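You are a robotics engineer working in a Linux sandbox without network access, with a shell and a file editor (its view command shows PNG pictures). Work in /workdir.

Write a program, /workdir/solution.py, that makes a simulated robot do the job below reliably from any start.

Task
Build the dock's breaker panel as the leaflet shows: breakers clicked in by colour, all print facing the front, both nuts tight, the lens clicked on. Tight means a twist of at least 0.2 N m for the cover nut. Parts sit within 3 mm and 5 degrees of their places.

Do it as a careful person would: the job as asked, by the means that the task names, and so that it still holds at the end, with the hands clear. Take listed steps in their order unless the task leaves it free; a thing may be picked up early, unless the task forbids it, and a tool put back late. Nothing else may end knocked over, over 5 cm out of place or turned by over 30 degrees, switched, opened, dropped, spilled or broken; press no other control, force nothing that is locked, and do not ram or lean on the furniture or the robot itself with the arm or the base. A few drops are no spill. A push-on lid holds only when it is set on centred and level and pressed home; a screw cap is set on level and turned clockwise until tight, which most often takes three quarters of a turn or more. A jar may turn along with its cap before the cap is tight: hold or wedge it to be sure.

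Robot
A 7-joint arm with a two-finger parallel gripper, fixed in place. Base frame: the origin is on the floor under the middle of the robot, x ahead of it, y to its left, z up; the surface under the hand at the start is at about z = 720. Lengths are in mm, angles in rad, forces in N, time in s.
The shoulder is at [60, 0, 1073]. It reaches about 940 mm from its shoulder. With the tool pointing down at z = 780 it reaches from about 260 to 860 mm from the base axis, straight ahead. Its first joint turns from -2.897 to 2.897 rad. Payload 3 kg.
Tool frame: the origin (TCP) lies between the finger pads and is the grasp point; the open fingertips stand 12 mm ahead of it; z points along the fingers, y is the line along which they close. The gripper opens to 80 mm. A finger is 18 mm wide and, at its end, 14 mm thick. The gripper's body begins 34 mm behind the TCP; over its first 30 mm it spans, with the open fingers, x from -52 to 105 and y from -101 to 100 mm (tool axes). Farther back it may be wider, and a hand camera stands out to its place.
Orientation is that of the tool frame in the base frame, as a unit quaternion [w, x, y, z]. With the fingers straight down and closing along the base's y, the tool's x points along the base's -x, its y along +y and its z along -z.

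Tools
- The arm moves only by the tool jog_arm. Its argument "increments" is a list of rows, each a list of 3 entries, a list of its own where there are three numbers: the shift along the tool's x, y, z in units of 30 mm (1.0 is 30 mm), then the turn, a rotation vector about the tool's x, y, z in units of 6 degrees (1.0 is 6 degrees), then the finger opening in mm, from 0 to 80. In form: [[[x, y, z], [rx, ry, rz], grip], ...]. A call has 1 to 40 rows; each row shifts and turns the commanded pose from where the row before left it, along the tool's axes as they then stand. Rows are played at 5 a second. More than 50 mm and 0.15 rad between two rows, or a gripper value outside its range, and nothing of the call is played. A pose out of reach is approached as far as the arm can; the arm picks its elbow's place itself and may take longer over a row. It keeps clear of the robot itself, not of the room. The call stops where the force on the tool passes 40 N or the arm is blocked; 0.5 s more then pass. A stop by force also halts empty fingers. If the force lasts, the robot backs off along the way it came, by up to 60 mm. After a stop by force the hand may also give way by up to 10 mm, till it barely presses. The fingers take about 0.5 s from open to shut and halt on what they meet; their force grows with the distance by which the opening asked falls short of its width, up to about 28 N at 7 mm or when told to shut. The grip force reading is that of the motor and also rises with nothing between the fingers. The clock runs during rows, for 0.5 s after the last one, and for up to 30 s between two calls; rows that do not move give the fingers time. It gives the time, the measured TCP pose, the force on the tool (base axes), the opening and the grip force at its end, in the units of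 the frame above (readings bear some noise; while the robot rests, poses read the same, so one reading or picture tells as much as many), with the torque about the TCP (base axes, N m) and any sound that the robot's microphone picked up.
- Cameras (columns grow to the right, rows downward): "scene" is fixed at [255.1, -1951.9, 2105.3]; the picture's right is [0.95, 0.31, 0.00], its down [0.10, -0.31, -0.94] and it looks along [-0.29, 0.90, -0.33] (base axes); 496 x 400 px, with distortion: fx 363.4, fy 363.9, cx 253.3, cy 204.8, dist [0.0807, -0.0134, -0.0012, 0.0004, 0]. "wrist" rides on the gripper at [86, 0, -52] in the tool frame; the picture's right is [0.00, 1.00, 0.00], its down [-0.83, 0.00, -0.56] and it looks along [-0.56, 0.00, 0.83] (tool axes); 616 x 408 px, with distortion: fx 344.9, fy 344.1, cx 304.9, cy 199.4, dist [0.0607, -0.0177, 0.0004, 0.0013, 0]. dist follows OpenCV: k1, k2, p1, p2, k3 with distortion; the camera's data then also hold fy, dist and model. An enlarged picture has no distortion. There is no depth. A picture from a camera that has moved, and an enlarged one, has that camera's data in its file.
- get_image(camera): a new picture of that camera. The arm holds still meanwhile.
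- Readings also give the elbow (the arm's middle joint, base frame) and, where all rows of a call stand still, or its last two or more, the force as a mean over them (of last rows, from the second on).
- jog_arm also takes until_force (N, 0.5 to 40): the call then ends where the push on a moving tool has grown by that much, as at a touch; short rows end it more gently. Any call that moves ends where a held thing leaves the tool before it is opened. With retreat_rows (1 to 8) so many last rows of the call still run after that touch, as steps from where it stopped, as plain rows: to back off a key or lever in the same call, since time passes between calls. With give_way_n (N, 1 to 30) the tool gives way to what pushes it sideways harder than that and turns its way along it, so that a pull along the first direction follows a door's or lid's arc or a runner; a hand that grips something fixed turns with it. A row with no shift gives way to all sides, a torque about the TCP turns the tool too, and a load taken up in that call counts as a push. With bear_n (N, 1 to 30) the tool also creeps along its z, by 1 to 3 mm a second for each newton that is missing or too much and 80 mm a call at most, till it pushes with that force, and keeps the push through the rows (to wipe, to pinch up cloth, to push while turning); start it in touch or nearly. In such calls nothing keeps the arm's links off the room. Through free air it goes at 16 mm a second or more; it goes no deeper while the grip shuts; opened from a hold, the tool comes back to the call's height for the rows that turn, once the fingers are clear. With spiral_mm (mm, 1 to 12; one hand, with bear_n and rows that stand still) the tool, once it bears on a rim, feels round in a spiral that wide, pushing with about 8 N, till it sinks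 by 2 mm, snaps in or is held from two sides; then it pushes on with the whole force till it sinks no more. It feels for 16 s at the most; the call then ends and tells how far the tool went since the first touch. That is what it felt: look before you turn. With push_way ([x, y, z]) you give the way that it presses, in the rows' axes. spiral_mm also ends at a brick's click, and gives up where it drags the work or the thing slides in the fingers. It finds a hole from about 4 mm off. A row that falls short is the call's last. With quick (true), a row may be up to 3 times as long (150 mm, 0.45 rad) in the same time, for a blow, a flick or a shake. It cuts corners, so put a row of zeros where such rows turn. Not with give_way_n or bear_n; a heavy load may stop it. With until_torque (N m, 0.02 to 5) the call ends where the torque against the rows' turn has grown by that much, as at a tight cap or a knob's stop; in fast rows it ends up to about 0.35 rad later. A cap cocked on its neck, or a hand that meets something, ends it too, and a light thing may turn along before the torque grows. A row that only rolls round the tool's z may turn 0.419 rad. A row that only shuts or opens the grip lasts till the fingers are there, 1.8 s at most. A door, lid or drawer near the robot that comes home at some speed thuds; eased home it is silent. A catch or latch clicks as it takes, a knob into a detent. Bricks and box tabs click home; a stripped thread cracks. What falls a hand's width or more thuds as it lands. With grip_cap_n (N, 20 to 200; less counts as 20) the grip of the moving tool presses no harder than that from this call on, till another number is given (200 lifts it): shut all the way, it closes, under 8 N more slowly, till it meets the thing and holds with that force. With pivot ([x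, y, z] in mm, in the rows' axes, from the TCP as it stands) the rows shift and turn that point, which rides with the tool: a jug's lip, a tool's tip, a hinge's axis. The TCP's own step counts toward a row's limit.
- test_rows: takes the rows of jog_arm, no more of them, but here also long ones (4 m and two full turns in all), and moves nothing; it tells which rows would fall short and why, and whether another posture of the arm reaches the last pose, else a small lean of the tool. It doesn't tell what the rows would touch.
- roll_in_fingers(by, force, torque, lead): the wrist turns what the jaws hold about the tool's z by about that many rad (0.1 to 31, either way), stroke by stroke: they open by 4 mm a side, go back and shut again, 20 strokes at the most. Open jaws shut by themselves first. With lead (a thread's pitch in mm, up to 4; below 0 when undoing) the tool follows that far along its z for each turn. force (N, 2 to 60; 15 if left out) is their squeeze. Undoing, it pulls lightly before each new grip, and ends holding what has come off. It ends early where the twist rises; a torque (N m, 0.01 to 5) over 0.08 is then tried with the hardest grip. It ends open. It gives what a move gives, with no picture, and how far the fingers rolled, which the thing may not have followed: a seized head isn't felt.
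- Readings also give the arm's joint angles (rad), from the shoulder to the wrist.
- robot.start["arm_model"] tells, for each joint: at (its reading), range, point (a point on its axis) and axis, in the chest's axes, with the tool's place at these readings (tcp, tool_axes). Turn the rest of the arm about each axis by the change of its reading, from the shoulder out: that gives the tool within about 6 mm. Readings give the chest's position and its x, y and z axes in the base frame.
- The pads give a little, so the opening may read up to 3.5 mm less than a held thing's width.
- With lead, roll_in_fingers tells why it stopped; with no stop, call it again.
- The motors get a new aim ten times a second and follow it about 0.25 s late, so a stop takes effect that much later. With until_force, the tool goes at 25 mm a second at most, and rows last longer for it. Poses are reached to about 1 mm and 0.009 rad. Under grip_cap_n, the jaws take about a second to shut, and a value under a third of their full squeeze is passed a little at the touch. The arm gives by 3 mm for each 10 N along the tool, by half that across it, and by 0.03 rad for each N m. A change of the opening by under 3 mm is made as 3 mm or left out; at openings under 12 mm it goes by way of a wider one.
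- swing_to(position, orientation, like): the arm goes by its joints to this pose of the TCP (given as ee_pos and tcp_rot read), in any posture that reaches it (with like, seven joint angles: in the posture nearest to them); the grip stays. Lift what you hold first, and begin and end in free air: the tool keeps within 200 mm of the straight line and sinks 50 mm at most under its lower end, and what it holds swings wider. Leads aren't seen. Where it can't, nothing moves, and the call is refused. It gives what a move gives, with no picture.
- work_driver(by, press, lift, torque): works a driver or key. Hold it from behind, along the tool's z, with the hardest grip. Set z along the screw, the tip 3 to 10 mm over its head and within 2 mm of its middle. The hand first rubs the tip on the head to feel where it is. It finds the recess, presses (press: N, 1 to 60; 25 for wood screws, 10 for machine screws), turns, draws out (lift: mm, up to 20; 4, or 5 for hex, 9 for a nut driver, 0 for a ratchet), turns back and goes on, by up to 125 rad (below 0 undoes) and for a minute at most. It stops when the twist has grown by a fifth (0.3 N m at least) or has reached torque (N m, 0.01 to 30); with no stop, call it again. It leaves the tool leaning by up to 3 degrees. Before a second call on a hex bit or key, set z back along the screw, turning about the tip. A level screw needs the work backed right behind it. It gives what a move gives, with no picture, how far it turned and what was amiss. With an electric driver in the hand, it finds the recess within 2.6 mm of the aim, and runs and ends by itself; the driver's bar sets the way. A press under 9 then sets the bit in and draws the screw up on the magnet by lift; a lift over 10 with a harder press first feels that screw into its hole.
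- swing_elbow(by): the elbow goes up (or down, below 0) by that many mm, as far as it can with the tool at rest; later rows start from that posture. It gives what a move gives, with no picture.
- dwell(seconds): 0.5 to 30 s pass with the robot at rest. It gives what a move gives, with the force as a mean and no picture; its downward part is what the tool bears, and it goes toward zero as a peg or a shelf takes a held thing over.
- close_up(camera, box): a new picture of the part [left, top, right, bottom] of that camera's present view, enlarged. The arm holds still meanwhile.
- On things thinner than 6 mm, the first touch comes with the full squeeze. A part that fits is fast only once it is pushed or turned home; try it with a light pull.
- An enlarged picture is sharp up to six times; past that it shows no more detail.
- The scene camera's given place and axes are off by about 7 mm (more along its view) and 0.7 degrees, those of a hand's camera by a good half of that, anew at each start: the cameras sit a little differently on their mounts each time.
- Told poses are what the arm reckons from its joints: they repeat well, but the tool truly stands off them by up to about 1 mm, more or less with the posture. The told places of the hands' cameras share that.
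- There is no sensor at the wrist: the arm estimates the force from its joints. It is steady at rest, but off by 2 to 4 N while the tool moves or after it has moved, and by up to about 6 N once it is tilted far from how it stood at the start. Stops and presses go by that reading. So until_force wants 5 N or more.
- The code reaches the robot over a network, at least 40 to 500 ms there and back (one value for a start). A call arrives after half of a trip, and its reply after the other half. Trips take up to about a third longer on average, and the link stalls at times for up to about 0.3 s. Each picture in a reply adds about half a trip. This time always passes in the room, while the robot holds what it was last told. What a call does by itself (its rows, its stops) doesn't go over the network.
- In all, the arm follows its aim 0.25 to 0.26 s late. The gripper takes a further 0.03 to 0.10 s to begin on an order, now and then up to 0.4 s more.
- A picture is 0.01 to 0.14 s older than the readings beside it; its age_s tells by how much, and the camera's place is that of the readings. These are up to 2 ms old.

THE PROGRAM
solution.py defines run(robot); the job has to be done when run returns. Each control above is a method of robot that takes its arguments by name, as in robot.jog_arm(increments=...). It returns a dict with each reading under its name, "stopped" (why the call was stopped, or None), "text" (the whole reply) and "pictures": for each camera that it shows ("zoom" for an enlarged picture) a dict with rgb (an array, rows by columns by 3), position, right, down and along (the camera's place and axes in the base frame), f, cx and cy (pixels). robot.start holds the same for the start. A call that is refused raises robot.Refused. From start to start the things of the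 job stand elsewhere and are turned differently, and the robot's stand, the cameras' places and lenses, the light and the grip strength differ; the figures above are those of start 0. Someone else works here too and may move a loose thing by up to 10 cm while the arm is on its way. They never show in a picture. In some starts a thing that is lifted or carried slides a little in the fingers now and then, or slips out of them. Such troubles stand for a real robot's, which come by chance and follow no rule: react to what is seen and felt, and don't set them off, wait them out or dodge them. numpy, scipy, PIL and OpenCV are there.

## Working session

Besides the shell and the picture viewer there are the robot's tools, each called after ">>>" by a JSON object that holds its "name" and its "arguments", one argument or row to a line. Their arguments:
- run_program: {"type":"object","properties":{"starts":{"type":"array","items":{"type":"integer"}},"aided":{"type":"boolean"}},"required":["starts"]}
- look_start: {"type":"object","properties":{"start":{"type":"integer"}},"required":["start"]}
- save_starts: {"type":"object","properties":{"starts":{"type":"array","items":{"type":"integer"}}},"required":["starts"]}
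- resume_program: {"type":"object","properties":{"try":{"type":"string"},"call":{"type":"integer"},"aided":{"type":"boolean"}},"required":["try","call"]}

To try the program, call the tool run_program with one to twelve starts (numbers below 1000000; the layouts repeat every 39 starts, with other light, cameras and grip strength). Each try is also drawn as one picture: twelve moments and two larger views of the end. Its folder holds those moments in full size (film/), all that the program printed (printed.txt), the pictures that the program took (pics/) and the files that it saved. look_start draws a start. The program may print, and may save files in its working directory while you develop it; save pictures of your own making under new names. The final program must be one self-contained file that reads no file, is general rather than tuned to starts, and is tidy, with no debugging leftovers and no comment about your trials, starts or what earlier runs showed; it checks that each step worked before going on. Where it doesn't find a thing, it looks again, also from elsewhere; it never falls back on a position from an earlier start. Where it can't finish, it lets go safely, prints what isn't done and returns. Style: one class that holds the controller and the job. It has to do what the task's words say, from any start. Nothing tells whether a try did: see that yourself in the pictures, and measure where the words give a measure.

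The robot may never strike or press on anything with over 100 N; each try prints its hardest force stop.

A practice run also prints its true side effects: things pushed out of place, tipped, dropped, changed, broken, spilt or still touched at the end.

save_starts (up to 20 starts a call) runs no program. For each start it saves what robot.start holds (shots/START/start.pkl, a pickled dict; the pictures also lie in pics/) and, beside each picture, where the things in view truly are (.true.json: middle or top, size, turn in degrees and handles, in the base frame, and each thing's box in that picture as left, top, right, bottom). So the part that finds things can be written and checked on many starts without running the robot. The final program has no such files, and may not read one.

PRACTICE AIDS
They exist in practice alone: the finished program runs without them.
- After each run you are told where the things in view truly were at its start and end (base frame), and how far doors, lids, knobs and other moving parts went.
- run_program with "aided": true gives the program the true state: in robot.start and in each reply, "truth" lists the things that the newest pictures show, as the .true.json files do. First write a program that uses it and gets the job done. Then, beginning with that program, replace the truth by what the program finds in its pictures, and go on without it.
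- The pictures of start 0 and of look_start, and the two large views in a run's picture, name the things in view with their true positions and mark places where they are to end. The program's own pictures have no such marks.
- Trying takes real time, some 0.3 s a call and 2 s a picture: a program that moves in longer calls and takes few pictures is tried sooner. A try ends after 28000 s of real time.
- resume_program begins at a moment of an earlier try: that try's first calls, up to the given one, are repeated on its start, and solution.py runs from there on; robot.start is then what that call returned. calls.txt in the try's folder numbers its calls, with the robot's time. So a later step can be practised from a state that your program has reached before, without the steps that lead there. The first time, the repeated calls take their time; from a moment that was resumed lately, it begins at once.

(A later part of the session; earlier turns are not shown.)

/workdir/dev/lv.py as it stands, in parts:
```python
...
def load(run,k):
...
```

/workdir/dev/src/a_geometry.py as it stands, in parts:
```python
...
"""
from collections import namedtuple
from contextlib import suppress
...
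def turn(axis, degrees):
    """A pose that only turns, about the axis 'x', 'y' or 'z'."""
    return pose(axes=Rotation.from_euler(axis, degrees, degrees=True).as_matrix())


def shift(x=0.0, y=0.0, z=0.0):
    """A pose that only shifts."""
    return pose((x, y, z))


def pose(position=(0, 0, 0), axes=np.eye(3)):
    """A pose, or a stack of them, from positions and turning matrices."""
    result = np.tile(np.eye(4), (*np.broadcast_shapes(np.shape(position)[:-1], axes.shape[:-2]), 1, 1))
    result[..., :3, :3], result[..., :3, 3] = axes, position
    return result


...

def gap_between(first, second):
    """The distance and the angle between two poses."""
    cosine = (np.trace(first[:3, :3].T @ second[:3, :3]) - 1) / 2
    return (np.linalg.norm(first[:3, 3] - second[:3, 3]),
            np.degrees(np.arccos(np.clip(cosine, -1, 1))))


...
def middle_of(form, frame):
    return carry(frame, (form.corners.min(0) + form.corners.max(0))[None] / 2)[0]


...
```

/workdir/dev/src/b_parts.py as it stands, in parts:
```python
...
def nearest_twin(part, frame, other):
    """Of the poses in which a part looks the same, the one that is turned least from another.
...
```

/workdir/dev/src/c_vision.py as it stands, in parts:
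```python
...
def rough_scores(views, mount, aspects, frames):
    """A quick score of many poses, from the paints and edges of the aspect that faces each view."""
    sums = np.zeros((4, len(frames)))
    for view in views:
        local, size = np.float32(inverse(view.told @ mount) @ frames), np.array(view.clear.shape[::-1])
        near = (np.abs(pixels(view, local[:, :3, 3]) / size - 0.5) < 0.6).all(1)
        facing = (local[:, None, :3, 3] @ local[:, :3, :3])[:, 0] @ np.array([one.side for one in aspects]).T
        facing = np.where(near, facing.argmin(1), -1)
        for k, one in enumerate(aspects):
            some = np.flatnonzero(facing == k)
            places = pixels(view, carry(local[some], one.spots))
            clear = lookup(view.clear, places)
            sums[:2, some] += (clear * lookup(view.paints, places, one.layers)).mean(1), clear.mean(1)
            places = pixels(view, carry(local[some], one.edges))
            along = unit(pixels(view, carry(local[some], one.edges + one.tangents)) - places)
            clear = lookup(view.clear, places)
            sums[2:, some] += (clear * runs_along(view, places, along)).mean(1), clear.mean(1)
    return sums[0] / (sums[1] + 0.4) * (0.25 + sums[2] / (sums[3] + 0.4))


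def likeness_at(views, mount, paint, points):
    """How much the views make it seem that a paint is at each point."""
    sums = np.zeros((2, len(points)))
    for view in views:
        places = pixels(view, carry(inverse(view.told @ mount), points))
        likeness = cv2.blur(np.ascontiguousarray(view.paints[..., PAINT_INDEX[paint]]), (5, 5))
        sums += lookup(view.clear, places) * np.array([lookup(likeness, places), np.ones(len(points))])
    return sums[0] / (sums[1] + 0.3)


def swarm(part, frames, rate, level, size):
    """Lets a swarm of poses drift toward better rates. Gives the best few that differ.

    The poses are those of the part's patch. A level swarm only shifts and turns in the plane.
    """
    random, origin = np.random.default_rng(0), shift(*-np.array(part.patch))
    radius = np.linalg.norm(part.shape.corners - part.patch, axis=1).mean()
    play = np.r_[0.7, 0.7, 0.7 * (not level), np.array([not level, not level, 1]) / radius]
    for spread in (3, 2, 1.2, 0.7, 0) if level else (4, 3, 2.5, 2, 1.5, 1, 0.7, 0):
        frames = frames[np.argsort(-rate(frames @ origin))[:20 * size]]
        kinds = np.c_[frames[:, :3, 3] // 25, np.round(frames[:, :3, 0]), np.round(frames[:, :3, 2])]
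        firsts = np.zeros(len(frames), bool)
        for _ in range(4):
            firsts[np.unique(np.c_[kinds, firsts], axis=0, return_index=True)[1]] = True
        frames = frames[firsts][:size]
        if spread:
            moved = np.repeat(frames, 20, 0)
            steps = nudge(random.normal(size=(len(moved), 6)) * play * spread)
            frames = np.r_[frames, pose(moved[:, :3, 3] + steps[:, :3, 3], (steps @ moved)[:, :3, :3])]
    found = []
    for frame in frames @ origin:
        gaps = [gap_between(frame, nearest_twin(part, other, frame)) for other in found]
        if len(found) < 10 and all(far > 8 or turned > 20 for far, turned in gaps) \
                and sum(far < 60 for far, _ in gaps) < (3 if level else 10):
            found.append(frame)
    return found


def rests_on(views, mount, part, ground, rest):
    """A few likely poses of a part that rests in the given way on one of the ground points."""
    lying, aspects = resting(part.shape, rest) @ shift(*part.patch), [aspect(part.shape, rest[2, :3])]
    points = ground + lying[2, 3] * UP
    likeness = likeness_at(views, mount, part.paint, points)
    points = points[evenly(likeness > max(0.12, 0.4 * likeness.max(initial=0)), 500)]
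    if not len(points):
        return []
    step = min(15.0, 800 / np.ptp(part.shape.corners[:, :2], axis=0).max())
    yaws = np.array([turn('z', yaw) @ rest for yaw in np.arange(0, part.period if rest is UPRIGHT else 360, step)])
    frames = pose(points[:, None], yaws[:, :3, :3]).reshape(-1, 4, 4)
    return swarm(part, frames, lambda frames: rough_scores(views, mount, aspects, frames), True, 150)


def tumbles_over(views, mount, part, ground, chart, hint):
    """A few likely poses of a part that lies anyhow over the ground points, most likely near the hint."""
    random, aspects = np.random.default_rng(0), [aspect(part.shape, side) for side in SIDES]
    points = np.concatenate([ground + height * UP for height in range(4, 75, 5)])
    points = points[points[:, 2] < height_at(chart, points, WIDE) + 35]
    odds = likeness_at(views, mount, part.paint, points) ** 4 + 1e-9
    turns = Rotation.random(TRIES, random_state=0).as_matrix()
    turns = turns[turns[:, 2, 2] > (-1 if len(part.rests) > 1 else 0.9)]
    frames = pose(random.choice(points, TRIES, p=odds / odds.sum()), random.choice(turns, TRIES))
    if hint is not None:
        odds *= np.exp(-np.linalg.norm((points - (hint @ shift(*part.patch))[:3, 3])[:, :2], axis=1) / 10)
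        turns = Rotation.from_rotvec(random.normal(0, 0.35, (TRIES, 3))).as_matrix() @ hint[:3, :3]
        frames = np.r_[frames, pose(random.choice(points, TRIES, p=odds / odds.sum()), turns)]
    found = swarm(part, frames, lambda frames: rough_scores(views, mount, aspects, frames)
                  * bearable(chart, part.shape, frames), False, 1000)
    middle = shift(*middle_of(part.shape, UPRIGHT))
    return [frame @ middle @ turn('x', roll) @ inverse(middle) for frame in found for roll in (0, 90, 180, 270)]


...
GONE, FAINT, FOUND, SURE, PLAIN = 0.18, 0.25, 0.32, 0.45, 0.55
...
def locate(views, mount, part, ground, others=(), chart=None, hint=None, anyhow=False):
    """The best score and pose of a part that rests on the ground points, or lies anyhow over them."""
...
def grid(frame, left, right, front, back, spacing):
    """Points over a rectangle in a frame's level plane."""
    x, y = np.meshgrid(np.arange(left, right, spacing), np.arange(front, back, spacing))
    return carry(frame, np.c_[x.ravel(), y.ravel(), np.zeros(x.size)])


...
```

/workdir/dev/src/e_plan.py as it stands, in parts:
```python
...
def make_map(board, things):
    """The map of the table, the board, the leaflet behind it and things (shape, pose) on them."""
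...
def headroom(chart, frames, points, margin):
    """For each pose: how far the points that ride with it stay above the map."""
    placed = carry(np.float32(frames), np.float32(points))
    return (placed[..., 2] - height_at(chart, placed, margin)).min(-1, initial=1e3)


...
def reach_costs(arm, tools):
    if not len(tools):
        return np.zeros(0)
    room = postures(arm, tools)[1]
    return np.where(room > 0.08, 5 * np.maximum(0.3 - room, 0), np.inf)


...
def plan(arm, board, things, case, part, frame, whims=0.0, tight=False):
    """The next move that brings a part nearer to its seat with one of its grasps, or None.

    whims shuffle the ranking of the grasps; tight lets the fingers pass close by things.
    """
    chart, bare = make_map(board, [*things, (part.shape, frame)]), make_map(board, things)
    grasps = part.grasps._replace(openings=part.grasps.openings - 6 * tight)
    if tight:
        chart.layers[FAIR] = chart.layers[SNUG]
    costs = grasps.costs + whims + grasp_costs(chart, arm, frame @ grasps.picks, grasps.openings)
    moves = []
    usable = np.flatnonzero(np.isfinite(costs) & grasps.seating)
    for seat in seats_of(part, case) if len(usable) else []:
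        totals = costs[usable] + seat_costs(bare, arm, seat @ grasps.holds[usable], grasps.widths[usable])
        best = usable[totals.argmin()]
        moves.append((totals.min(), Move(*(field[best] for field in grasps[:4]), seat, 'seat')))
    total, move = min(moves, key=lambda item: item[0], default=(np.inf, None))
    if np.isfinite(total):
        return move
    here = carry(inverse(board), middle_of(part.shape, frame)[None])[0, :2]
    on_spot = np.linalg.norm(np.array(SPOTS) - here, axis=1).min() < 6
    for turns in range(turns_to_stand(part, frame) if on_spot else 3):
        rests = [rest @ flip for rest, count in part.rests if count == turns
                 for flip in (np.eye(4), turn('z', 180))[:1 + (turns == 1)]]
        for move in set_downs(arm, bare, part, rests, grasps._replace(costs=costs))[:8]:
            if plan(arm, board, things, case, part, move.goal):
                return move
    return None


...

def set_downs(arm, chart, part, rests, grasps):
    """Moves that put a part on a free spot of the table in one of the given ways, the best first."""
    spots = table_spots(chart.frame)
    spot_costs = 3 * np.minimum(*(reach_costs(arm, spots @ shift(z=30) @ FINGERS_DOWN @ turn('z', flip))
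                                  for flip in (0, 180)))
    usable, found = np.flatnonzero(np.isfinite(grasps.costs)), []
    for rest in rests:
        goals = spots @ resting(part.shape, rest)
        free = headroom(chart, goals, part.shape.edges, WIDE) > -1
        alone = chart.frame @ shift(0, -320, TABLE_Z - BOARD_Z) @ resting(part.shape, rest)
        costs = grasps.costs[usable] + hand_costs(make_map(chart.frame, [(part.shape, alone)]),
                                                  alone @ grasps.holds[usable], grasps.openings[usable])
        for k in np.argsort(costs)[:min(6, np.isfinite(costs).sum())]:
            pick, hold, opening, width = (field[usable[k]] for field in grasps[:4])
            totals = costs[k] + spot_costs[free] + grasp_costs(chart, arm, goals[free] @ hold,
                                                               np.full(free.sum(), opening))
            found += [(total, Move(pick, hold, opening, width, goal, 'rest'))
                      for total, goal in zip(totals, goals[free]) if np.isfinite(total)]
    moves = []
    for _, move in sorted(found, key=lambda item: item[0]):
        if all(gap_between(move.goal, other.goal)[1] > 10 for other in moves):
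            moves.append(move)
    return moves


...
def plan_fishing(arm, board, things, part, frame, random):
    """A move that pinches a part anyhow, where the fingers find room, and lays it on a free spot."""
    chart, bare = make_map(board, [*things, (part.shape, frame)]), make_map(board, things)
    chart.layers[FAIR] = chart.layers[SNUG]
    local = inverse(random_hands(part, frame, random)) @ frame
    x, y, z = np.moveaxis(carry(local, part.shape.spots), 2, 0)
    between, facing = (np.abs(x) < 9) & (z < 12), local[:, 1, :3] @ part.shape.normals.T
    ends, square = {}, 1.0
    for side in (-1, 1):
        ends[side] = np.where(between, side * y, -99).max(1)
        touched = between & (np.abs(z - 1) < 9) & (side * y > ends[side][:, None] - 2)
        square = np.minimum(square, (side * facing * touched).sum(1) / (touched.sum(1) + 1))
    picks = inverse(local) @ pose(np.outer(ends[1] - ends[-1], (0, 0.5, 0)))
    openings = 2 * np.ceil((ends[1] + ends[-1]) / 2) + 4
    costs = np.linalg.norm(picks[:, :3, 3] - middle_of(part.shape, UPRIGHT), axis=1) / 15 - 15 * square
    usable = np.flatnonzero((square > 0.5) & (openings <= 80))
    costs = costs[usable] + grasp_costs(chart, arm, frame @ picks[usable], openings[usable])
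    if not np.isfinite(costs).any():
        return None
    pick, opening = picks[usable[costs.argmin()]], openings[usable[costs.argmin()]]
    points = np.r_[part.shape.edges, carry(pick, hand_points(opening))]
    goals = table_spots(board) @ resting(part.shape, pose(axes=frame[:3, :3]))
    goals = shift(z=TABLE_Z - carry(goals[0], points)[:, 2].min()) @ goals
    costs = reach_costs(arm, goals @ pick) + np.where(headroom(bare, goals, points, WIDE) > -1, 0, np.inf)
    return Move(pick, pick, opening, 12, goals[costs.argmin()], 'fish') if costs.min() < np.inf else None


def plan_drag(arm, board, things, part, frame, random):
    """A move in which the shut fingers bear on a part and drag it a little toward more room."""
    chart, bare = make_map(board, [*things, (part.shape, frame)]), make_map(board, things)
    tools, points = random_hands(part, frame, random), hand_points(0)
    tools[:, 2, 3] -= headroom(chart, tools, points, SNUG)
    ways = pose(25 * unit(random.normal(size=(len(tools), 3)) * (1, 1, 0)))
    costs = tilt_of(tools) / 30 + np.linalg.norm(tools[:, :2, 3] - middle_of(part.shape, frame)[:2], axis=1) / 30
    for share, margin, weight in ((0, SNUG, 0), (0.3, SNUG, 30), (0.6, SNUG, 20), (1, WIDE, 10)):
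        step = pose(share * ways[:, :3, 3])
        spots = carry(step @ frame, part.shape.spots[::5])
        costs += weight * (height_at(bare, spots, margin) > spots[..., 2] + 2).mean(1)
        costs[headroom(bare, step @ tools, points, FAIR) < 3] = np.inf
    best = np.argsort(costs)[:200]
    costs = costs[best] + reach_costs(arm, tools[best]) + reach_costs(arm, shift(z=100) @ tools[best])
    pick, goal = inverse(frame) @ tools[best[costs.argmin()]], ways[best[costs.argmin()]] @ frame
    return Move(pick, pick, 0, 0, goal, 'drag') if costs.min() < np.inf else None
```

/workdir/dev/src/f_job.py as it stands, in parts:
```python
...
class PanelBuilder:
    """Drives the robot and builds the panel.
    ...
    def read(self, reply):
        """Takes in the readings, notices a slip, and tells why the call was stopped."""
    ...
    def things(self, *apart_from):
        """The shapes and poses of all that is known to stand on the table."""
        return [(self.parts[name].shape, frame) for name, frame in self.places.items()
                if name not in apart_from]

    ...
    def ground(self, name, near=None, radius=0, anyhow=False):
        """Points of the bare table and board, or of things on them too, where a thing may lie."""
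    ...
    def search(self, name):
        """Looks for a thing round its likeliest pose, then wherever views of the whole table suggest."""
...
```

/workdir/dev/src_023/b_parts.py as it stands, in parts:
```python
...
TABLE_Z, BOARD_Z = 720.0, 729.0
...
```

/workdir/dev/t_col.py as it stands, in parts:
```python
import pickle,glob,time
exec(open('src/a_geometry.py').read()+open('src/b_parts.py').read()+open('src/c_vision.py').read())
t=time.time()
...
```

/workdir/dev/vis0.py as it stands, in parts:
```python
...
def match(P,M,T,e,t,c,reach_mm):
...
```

View /workdir/dev/o.png

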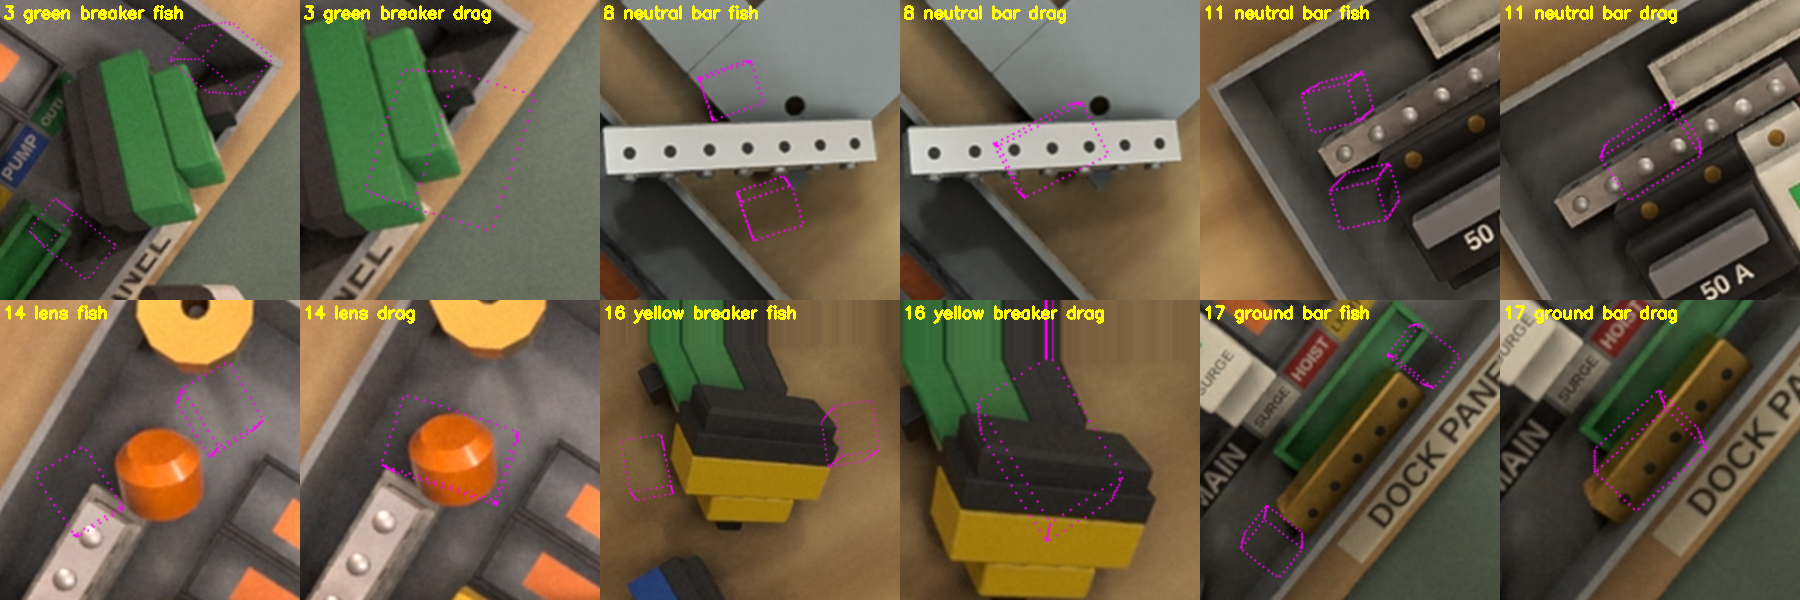

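```bash
cd /workdir/dev; python - <<'E'
s=open('src/e_plan.py').read()
def rep(a,b):
    global s
    assert s.count(a)==1,a
    s=s.replace(a,b)
rep("""    costs = reach_costs(arm, goals @ pick) + np.where(headroom(bare, goals, points, WIDE) > -1, 0, np.inf)
""","""    costs = reach_costs(arm, goals @ pick) + distances(goals, frame) / 300 + random.random(len(goals))
    costs[headroom(bare, goals, points, WIDE) < -1] = np.inf
""")
rep("set_downs(arm, bare, part, rests, grasps._replace(costs=costs))","set_downs(arm, bare, part, frame, rests, grasps._replace(costs=costs))")
rep("def set_downs(arm, chart, part, rests, grasps):","def set_downs(arm, chart, part, frame, rests, grasps):")
rep("""    usable, found = np.flatnonzero""","""    spot_costs += distances(spots, frame) / 1000
    usable, found = np.flatnonzero""")
rep("np.linalg.norm(tools[:, :2, 3] - middle_of(part.shape, frame)[:2], axis=1) / 30","distances(tools, pose(middle_of(part.shape, frame))) / 30")
open('src/e_plan.py','w').write(s)
s=open('src/a_geometry.py').read()
rep('''def gap_between(''','''def distances(frames, other):
    """How far poses are from another one, seen from above."""
    return np.linalg.norm(frames[..., :2, 3] - other[:2, 3], axis=-1)


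def gap_between(''')
open('src/a_geometry.py','w').write(s)
E
cat > reg.py <<'E'
from t2 import *
import re
class R: start=None
for run in sorted(glob.glob('../runs/01[78]_*')+glob.glob('../runs/023_*'))[int(sys.argv[1])::2]:
    L=open(run+'/log.txt').read().split('\n'); n=int(re.search(r'\nv(\d+) locate cover','\n'.join(L))[1])
    old={m[1]:float(m[2]) for l in L for m in [re.match(r'v%d locate ([a-z ]+) ([\d.]+) '%n,l)] if m}
    first=[int(m[1]) for l in L for m in [re.match(r'\s*v(\d+) held',l)] if m][0]
    _,d=load(run,first-1); truth=d['places']
    b=PanelBuilder.__new__(PanelBuilder); b.parts=dict(K); b.board=d['board']; b.mount=d['mount']; b.places={'case':d['board']}; b.doubts={}
    V=[load(run,k) for k in range(n-4,n+1)]; views=[v for v,_ in V]; t0=time.time(); out=[]
    for name in sorted(list(K)[1:], key=lambda name: (name != 'cover', 'bar' in name)):
        o=b.things(name); s,T=locate(views,b.mount,K[name],b.ground(name),o,make_map(b.board,o))
        if s>FAINT: b.places[name]=T
        names=[m for m in truth if m==name or 'nut' in m and 'nut' in name]
        g=min([gap_between(nearest_twin(K[name],T,truth[m]),truth[m]) for m in names],default=(-1,-1)) if T is not None else (99,99)
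        out.append('%s %.2f/%.2f'%(name[:3],s,old[name])+(' BAD(%.0f,%.0f)'%g if g[0]>4 or g[1]>8 and 'nut' not in name and name!='lens' else ''))
    # case search in the first views
    v,d1=load(run,1); m=turn('z',15)@shift(640,0,BOARD_Z); s,T=locate([v],np.eye(4),K['case'],grid(m,-350,350,-500,500,5))
    cs=[locate([load(run,k)[0]],np.eye(4),K['case'],grid(d['board'],-40,40,-85,-25,4))[0] for k in range(n-8,n+1)]
    print(run[8:],', '.join(out),'| case %.2f'%s,L[1].split()[3],np.array(cs),'%.0fs'%(time.time()-t0),flush=True)
E
export OMP_NUM_THREADS=1; (python reg.py 0 > a.txt 2>&1 & python reg.py 1 > b.txt 2>&1; wait); cat a.txt b.txt
```

```text
017_start28 cov 0.72/0.72, mai 0.52/0.62, sur 0.56/0.58, red 0.59/0.58, yel 0.60/0.60, blu 0.60/0.61, gre 0.59/0.59, fro 0.60/0.60, bac 0.58/0.57, len 0.52/0.53, gro 0.57/0.63, neu 0.51/0.50 | case 0.47 0.59 [0.68 0.29 0.31 0.36 0.73 0.48 0.47 0.69 0.  ] 36s
018_start40 cov 0.70/0.70, mai 0.53/0.56, sur 0.50/0.51, red 0.49/0.48, yel 0.54/0.55, blu 0.50/0.52, gre 0.51/0.53, fro 0.61/0.60, bac 0.51/0.51, len 0.43/0.52, gro 0.58/0.62, neu 0.57/0.57 | case 0.54 0.54 [0.65 0.68 0.71 0.69 0.69 0.63 0.66 0.67 0.  ] 50s
018_start54 cov 0.70/0.70, mai 0.62/0.63, sur 0.61/0.64, red 0.52/0.51, yel 0.53/0.55, blu 0.57/0.57, gre 0.47/0.50, fro 0.60/0.60, bac 0.55/0.55, len 0.61/0.61, gro 0.58/0.63, neu 0.51/0.51 | case 0.49 0.57 [0.67 0.69 0.69 0.69 0.51 0.51 0.53 0.67 0.  ] 39s
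018_start61 cov 0.71/0.71, mai 0.57/0.64, sur 0.47/0.41, red 0.53/0.54, yel 0.53/0.53, blu 0.55/0.57, gre 0.52/0.54, fro 0.54/0.55, bac 0.54/0.54, len 0.56/0.55 BAD(5,13), gro 0.50/0.58, neu 0.49/0.51 | case 0.48 0.49 [0.64 0.64 0.68 0.68 0.69 0.64 0.65 0.64 0.  ] 50s
018_start68 cov 0.69/0.69, mai 0.53/0.59, sur 0.51/0.55, red 0.56/0.59, yel 0.55/0.55, blu 0.58/0.62, gre 0.54/0.57, fro 0.56/0.56, bac 0.55/0.55, len 0.48/0.59, gro 0.62/0.65, neu 0.46/0.48 | case 0.52 0.53 [0.24 0.24 0.21 0.21 0.35 0.51 0.34 0.32 0.  ] 48s
023_start100 cov 0.67/0.67, mai 0.58/0.58, sur 0.29/0.50 BAD(125,1), red 0.59/0.59, yel 0.58/0.58, blu 0.60/0.60, gre 0.56/0.56, fro 0.56/0.56, bac 0.50/0.50, len 0.51/0.52, gro 0.53/0.62, neu 0.54/0.61 | case 0.39 0.39 [0.66 0.34 0.33 0.35 0.52 0.46 0.69 0.44 0.  ] 40s
023_start102 cov 0.71/0.71, mai 0.58/0.58, sur 0.55/0.55, red 0.59/0.59, yel 0.58/0.58, blu 0.59/0.59, gre 0.56/0.57, fro 0.58/0.58, bac 0.56/0.58, len 0.54/0.54, gro 0.53/0.59, neu 0.55/0.60 | case 0.61 0.61 [0.67 0.7  0.73 0.7  0.7  0.66 0.69 0.68 0.  ] 34s
023_start104 cov 0.68/0.68, mai 0.57/0.57, sur 0.53/0.53, red 0.56/0.55, yel 0.55/0.55, blu 0.58/0.58, gre 0.56/0.56, fro 0.58/0.58, bac 0.55/0.54, len 0.53/0.53, gro 0.62/0.67, neu 0.46/0.50 | case 0.53 0.53 [0.66 0.65 0.72 0.52 0.73 0.62 0.69 0.62 0.18] 36s
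017_start3 cov 0.70/0.70, mai 0.54/0.57, sur 0.52/0.54, red 0.48/0.49, yel 0.56/0.57, blu 0.53/0.53, gre 0.46/0.48, fro 0.51/0.51, bac 0.50/0.50, len 0.44/0.43, gro 0.46/0.54, neu 0.49/0.50 | case 0.48 0.48 [0.61 0.63 0.67 0.63 0.61 0.58 0.6  0.59 0.  ] 51s
018_start41 cov 0.68/0.68, mai 0.52/0.56, sur 0.50/0.53, red 0.53/0.54, yel 0.49/0.51, blu 0.52/0.53, gre 0.53/0.54, fro 0.54/0.54, bac 0.51/0.52, len 0.40/0.45, gro 0.59/0.64, neu 0.51/0.50 | case 0.53 0.53 [0.61 0.63 0.67 0.62 0.59 0.59 0.58 0.58 0.  ] 49s
018_start60 cov 0.70/0.70, mai 0.61/0.62, sur 0.56/0.59, red 0.57/0.57, yel 0.56/0.59, blu 0.59/0.59, gre 0.51/0.52, fro 0.55/0.55, bac 0.54/0.54, len 0.43/0.66, gro 0.54/0.62, neu 0.52/0.52 | case 0.54 0.54 [0.65 0.68 0.71 0.68 0.71 0.64 0.67 0.61 0.  ] 45s
018_start62 cov 0.70/0.70, mai 0.60/0.64, sur 0.56/0.58, red 0.57/0.54, yel 0.57/0.60, blu 0.60/0.62, gre 0.57/0.57, fro 0.59/0.59, bac 0.56/0.56, len 0.57/0.57, gro 0.58/0.65, neu 0.49/0.49 | case 0.61 0.62 [0.66 0.69 0.69 0.41 0.7  0.7  0.66 0.69 0.  ] 36s
018_start69 cov 0.73/0.73, mai 0.58/0.64, sur 0.54/0.58, red 0.57/0.55, yel 0.55/0.57, blu 0.59/0.60, gre 0.58/0.60, fro 0.55/0.55, bac 0.54/0.55, len 0.52/0.49, gro 0.68/0.71, neu 0.57/0.57 | case 0.52 0.53 [0.66 0.69 0.69 0.68 0.7  0.61 0.69 0.66 0.  ] 38s
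023_start101 cov 0.70/0.70, mai 0.53/0.53, sur 0.49/0.49, red 0.51/0.51, yel 0.52/0.52, blu 0.55/0.55, gre 0.48/0.48, fro 0.55/0.55, bac 0.51/0.51, len 0.49/0.52, gro 0.51/0.58, neu 0.43/0.45 | case 0.53 0.53 [0.61 0.65 0.6  0.64 0.51 0.54 0.5  0.53 0.  ] 59s
023_start103 cov 0.70/0.70, mai 0.52/0.52, sur 0.56/0.57, red 0.49/0.49, yel 0.52/0.52, blu 0.49/0.49, gre 0.53/0.53, fro 0.56/0.56, bac 0.52/0.52, len 0.43/0.44, gro 0.56/0.59, neu 0.48/0.51 | case 0.54 0.54 [0.64 0.61 0.68 0.67 0.52 0.58 0.52 0.61 0.  ] 40s
023_start105 cov 0.72/0.72, mai 0.60/0.60, sur 0.55/0.55 BAD(262,10), red 0.56/0.56, yel 0.55/0.55 BAD(16,89), blu 0.58/0.58, gre 0.54/0.54 BAD(16,90), fro 0.53/0.53, bac 0.53/0.52, len 0.46/0.47, gro 0.55/0.61, neu 0.49/0.53 | case 0.46 0.46 [0.46 0.64 0.63 0.66 0.64 0.59 0.65 0.59 0.  ] 42s
```

```bash
cd /workdir/dev; python - <<'E'
s=open('src/c_vision.py').read()
def rep(a,b):
    global s
    assert s.count(a)==1,a
    s=s.replace(a,b)
rep('''        kinds = np.c_[frames[:, :3, 3] // 25, np.round(frames[:, :3, 0]), np.round(frames[:, :3, 2])]
        firsts = np.zeros(len(frames), bool)
        for _ in range(4):
            firsts[np.unique(np.c_[kinds, firsts], axis=0, return_index=True)[1]] = True
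        frames = frames[firsts][:size]
''','''        kinds = np.int32(np.c_[frames[:, :3, 3] / 25, frames[:, :3, 0], frames[:, :3, 2]].round())
        counters = defaultdict(itertools.count)
        frames = frames[[next(counters[kind.tobytes()]) < quota for kind in kinds]][:size]
''')
rep("def swarm(part, frames, rate, level, size):","def swarm(part, frames, rate, level):")
rep("""    for spread in (3, 2, 1.2, 0.7, 0) if level else (4, 3, 2.5, 2, 1.5, 1, 0.7, 0):
""","""    size, quota = (250, 20) if level else (1500, 6)
    for spread in (3, 2, 1.2, 0.7, 0) if level else (4, 3, 2.5, 2, 1.5, 1, 0.7, 0):
""")
rep("True, 150)","level=True)");rep("False, 1000)","level=False)")
rep("sums[0] / (sums[1] + 0.4) * (0.25 + sums[2] / (sums[3] + 0.4))","sums[0] / (sums[1] + 0.2) * (0.25 + sums[2] / (sums[3] + 0.2))")
rep("sums[0] / (sums[1] + 0.3)","sums[0] / (sums[1] + 0.2)")
open('src/c_vision.py','w').write(s)
s=open('src/a_geometry.py').read()
rep("from collections import namedtuple","import itertools\nfrom collections import defaultdict, namedtuple")
open('src/a_geometry.py','w').write(s)
E
export OMP_NUM_THREADS=1; (python reg.py 0 > a.txt 2>&1 & python reg.py 1 > b.txt 2>&1; wait); cat a.txt b.txt | sed -E 's/[a-z]{3} 0\.[4-9][0-9]\/0\.[0-9]+, //g'
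```

```text
017_start28 neu 0.51/0.50 | case 0.46 0.59 [0.68 0.3  0.31 0.6  0.4  0.45 0.46 0.69 0.  ] 30s
018_start40 neu 0.56/0.57 | case 0.54 0.54 [0.65 0.68 0.71 0.69 0.69 0.63 0.66 0.67 0.  ] 43s
018_start54 neu 0.51/0.51 | case 0.49 0.57 [0.67 0.69 0.69 0.69 0.51 0.52 0.53 0.67 0.  ] 38s
018_start61 len 0.57/0.55 BAD(14,179), neu 0.49/0.51 | case 0.48 0.49 [0.64 0.64 0.68 0.68 0.69 0.64 0.65 0.64 0.  ] 47s
018_start68 neu 0.46/0.48 | case 0.52 0.53 [0.24 0.24 0.21 0.21 0.35 0.5  0.35 0.32 0.  ] 42s
023_start100 sur 0.56/0.50 BAD(120,17), neu 0.54/0.61 | case 0.40 0.39 [0.66 0.33 0.33 0.36 0.49 0.46 0.69 0.44 0.  ] 39s
023_start102 neu 0.55/0.60 | case 0.61 0.61 [0.67 0.7  0.73 0.7  0.7  0.66 0.69 0.68 0.  ] 40s
023_start104 neu 0.46/0.50 | case 0.53 0.53 [0.48 0.68 0.56 0.7  0.73 0.62 0.69 0.62 0.23] 41s
017_start3 neu 0.49/0.50 | case 0.48 0.48 [0.61 0.63 0.67 0.63 0.61 0.58 0.6  0.59 0.  ] 43s
018_start41 neu 0.51/0.50 | case 0.53 0.53 [0.61 0.63 0.67 0.62 0.59 0.59 0.58 0.58 0.  ] 43s
018_start60 neu 0.52/0.52 | case 0.54 0.54 [0.65 0.68 0.71 0.68 0.71 0.64 0.67 0.62 0.  ] 44s
018_start62 neu 0.49/0.49 | case 0.61 0.62 [0.66 0.69 0.69 0.4  0.7  0.7  0.66 0.69 0.  ] 35s
018_start69 neu 0.57/0.57 | case 0.52 0.53 [0.66 0.69 0.69 0.68 0.7  0.61 0.69 0.66 0.  ] 38s
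023_start101 neu 0.43/0.45 | case 0.53 0.53 [0.61 0.65 0.61 0.64 0.51 0.53 0.5  0.53 0.  ] 65s
023_start103 neu 0.48/0.51 | case 0.54 0.54 [0.64 0.59 0.68 0.67 0.53 0.59 0.52 0.61 0.  ] 44s
023_start105 sur 0.55/0.55 BAD(262,10), yel 0.55/0.55 BAD(16,89), gre 0.54/0.54 BAD(16,90), neu 0.49/0.53 | case 0.46 0.46 [0.46 0.64 0.64 0.66 0.64 0.59 0.64 0.59 0.  ] 43s
```

```bash
cd /workdir/dev; ls; wc -l src/*.py log.py drop.py; cat mk.sh; cat reg.py
```

```text
a.txt
b.txt
base.py
cases.py
com.py
db.py
drop.py
drops.py
exp1.py
exp2.py
exp_base.py
g1.pkl
g1.py
g2.pkl
g2.py
g3.pkl
g3.py
g4.py
g5.py
geo.py
kin.py
lf.py
log.py
lv.py
mk.sh
mont.py
mp.py
ms.py
o.png
o2.png
pv.py
q1.py
q2.py
q3.py
q4.py
q5.py
q6.py
q7.py
q8.py
reg.py
src
src_018
src_023
src_old
t1.py
t2.py
t3.py
t4.py
t5.py
t_cal.py
t_cam.py
t_col.py
t_dbg.py
t_leaf.py
t_leaf2.py
t_loc.py
t_plan.py
tab.py
tp.py
tum.py
vis0.py
x_foot.py
z1.py
  206 src/a_geometry.py
  207 src/b_parts.py
  445 src/c_vision.py
   53 src/d_arm.py
  209 src/e_plan.py
  483 src/f_job.py
   85 log.py
   34 drop.py
 1722 total
#!/bin/bash
cd /workdir/dev; cat src/*.py $@ > ../solution.py
from t2 import *
import re
class R: start=None
for run in sorted(glob.glob('../runs/01[78]_*')+glob.glob('../runs/023_*'))[int(sys.argv[1])::2]:
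    L=open(run+'/log.txt').read().split('\n'); n=int(re.search(r'\nv(\d+) locate cover','\n'.join(L))[1])
    old={m[1]:float(m[2]) for l in L for m in [re.match(r'v%d locate ([a-z ]+) ([\d.]+) '%n,l)] if m}
    first=[int(m[1]) for l in L for m in [re.match(r'\s*v(\d+) held',l)] if m][0]
    _,d=load(run,first-1); truth=d['places']
    b=PanelBuilder.__new__(PanelBuilder); b.parts=dict(K); b.board=d['board']; b.mount=d['mount']; b.places={'case':d['board']}; b.doubts={}
    V=[load(run,k) for k in range(n-4,n+1)]; views=[v for v,_ in V]; t0=time.time(); out=[]
    for name in sorted(list(K)[1:], key=lambda name: (name != 'cover', 'bar' in name)):
        o=b.things(name); s,T=locate(views,b.mount,K[name],b.ground(name),o,make_map(b.board,o))
        if s>FAINT: b.places[name]=T
        names=[m for m in truth if m==name or 'nut' in m and 'nut' in name]
        g=min([gap_between(nearest_twin(K[name],T,truth[m]),truth[m]) for m in names],default=(-1,-1)) if T is not None else (99,99)
        out.append('%s %.2f/%.2f'%(name[:3],s,old[name])+(' BAD(%.0f,%.0f)'%g if g[0]>4 or g[1]>8 and 'nut' not in name and name!='lens' else ''))
    # case search in the first views
    v,d1=load(run,1); m=turn('z',15)@shift(640,0,BOARD_Z); s,T=locate([v],np.eye(4),K['case'],grid(m,-350,350,-500,500,5))
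    cs=[locate([load(run,k)[0]],np.eye(4),K['case'],grid(d['board'],-40,40,-85,-25,4))[0] for k in range(n-8,n+1)]
    print(run[8:],', '.join(out),'| case %.2f'%s,L[1].split()[3],np.array(cs),'%.0fs'%(time.time()-t0),flush=True)
```

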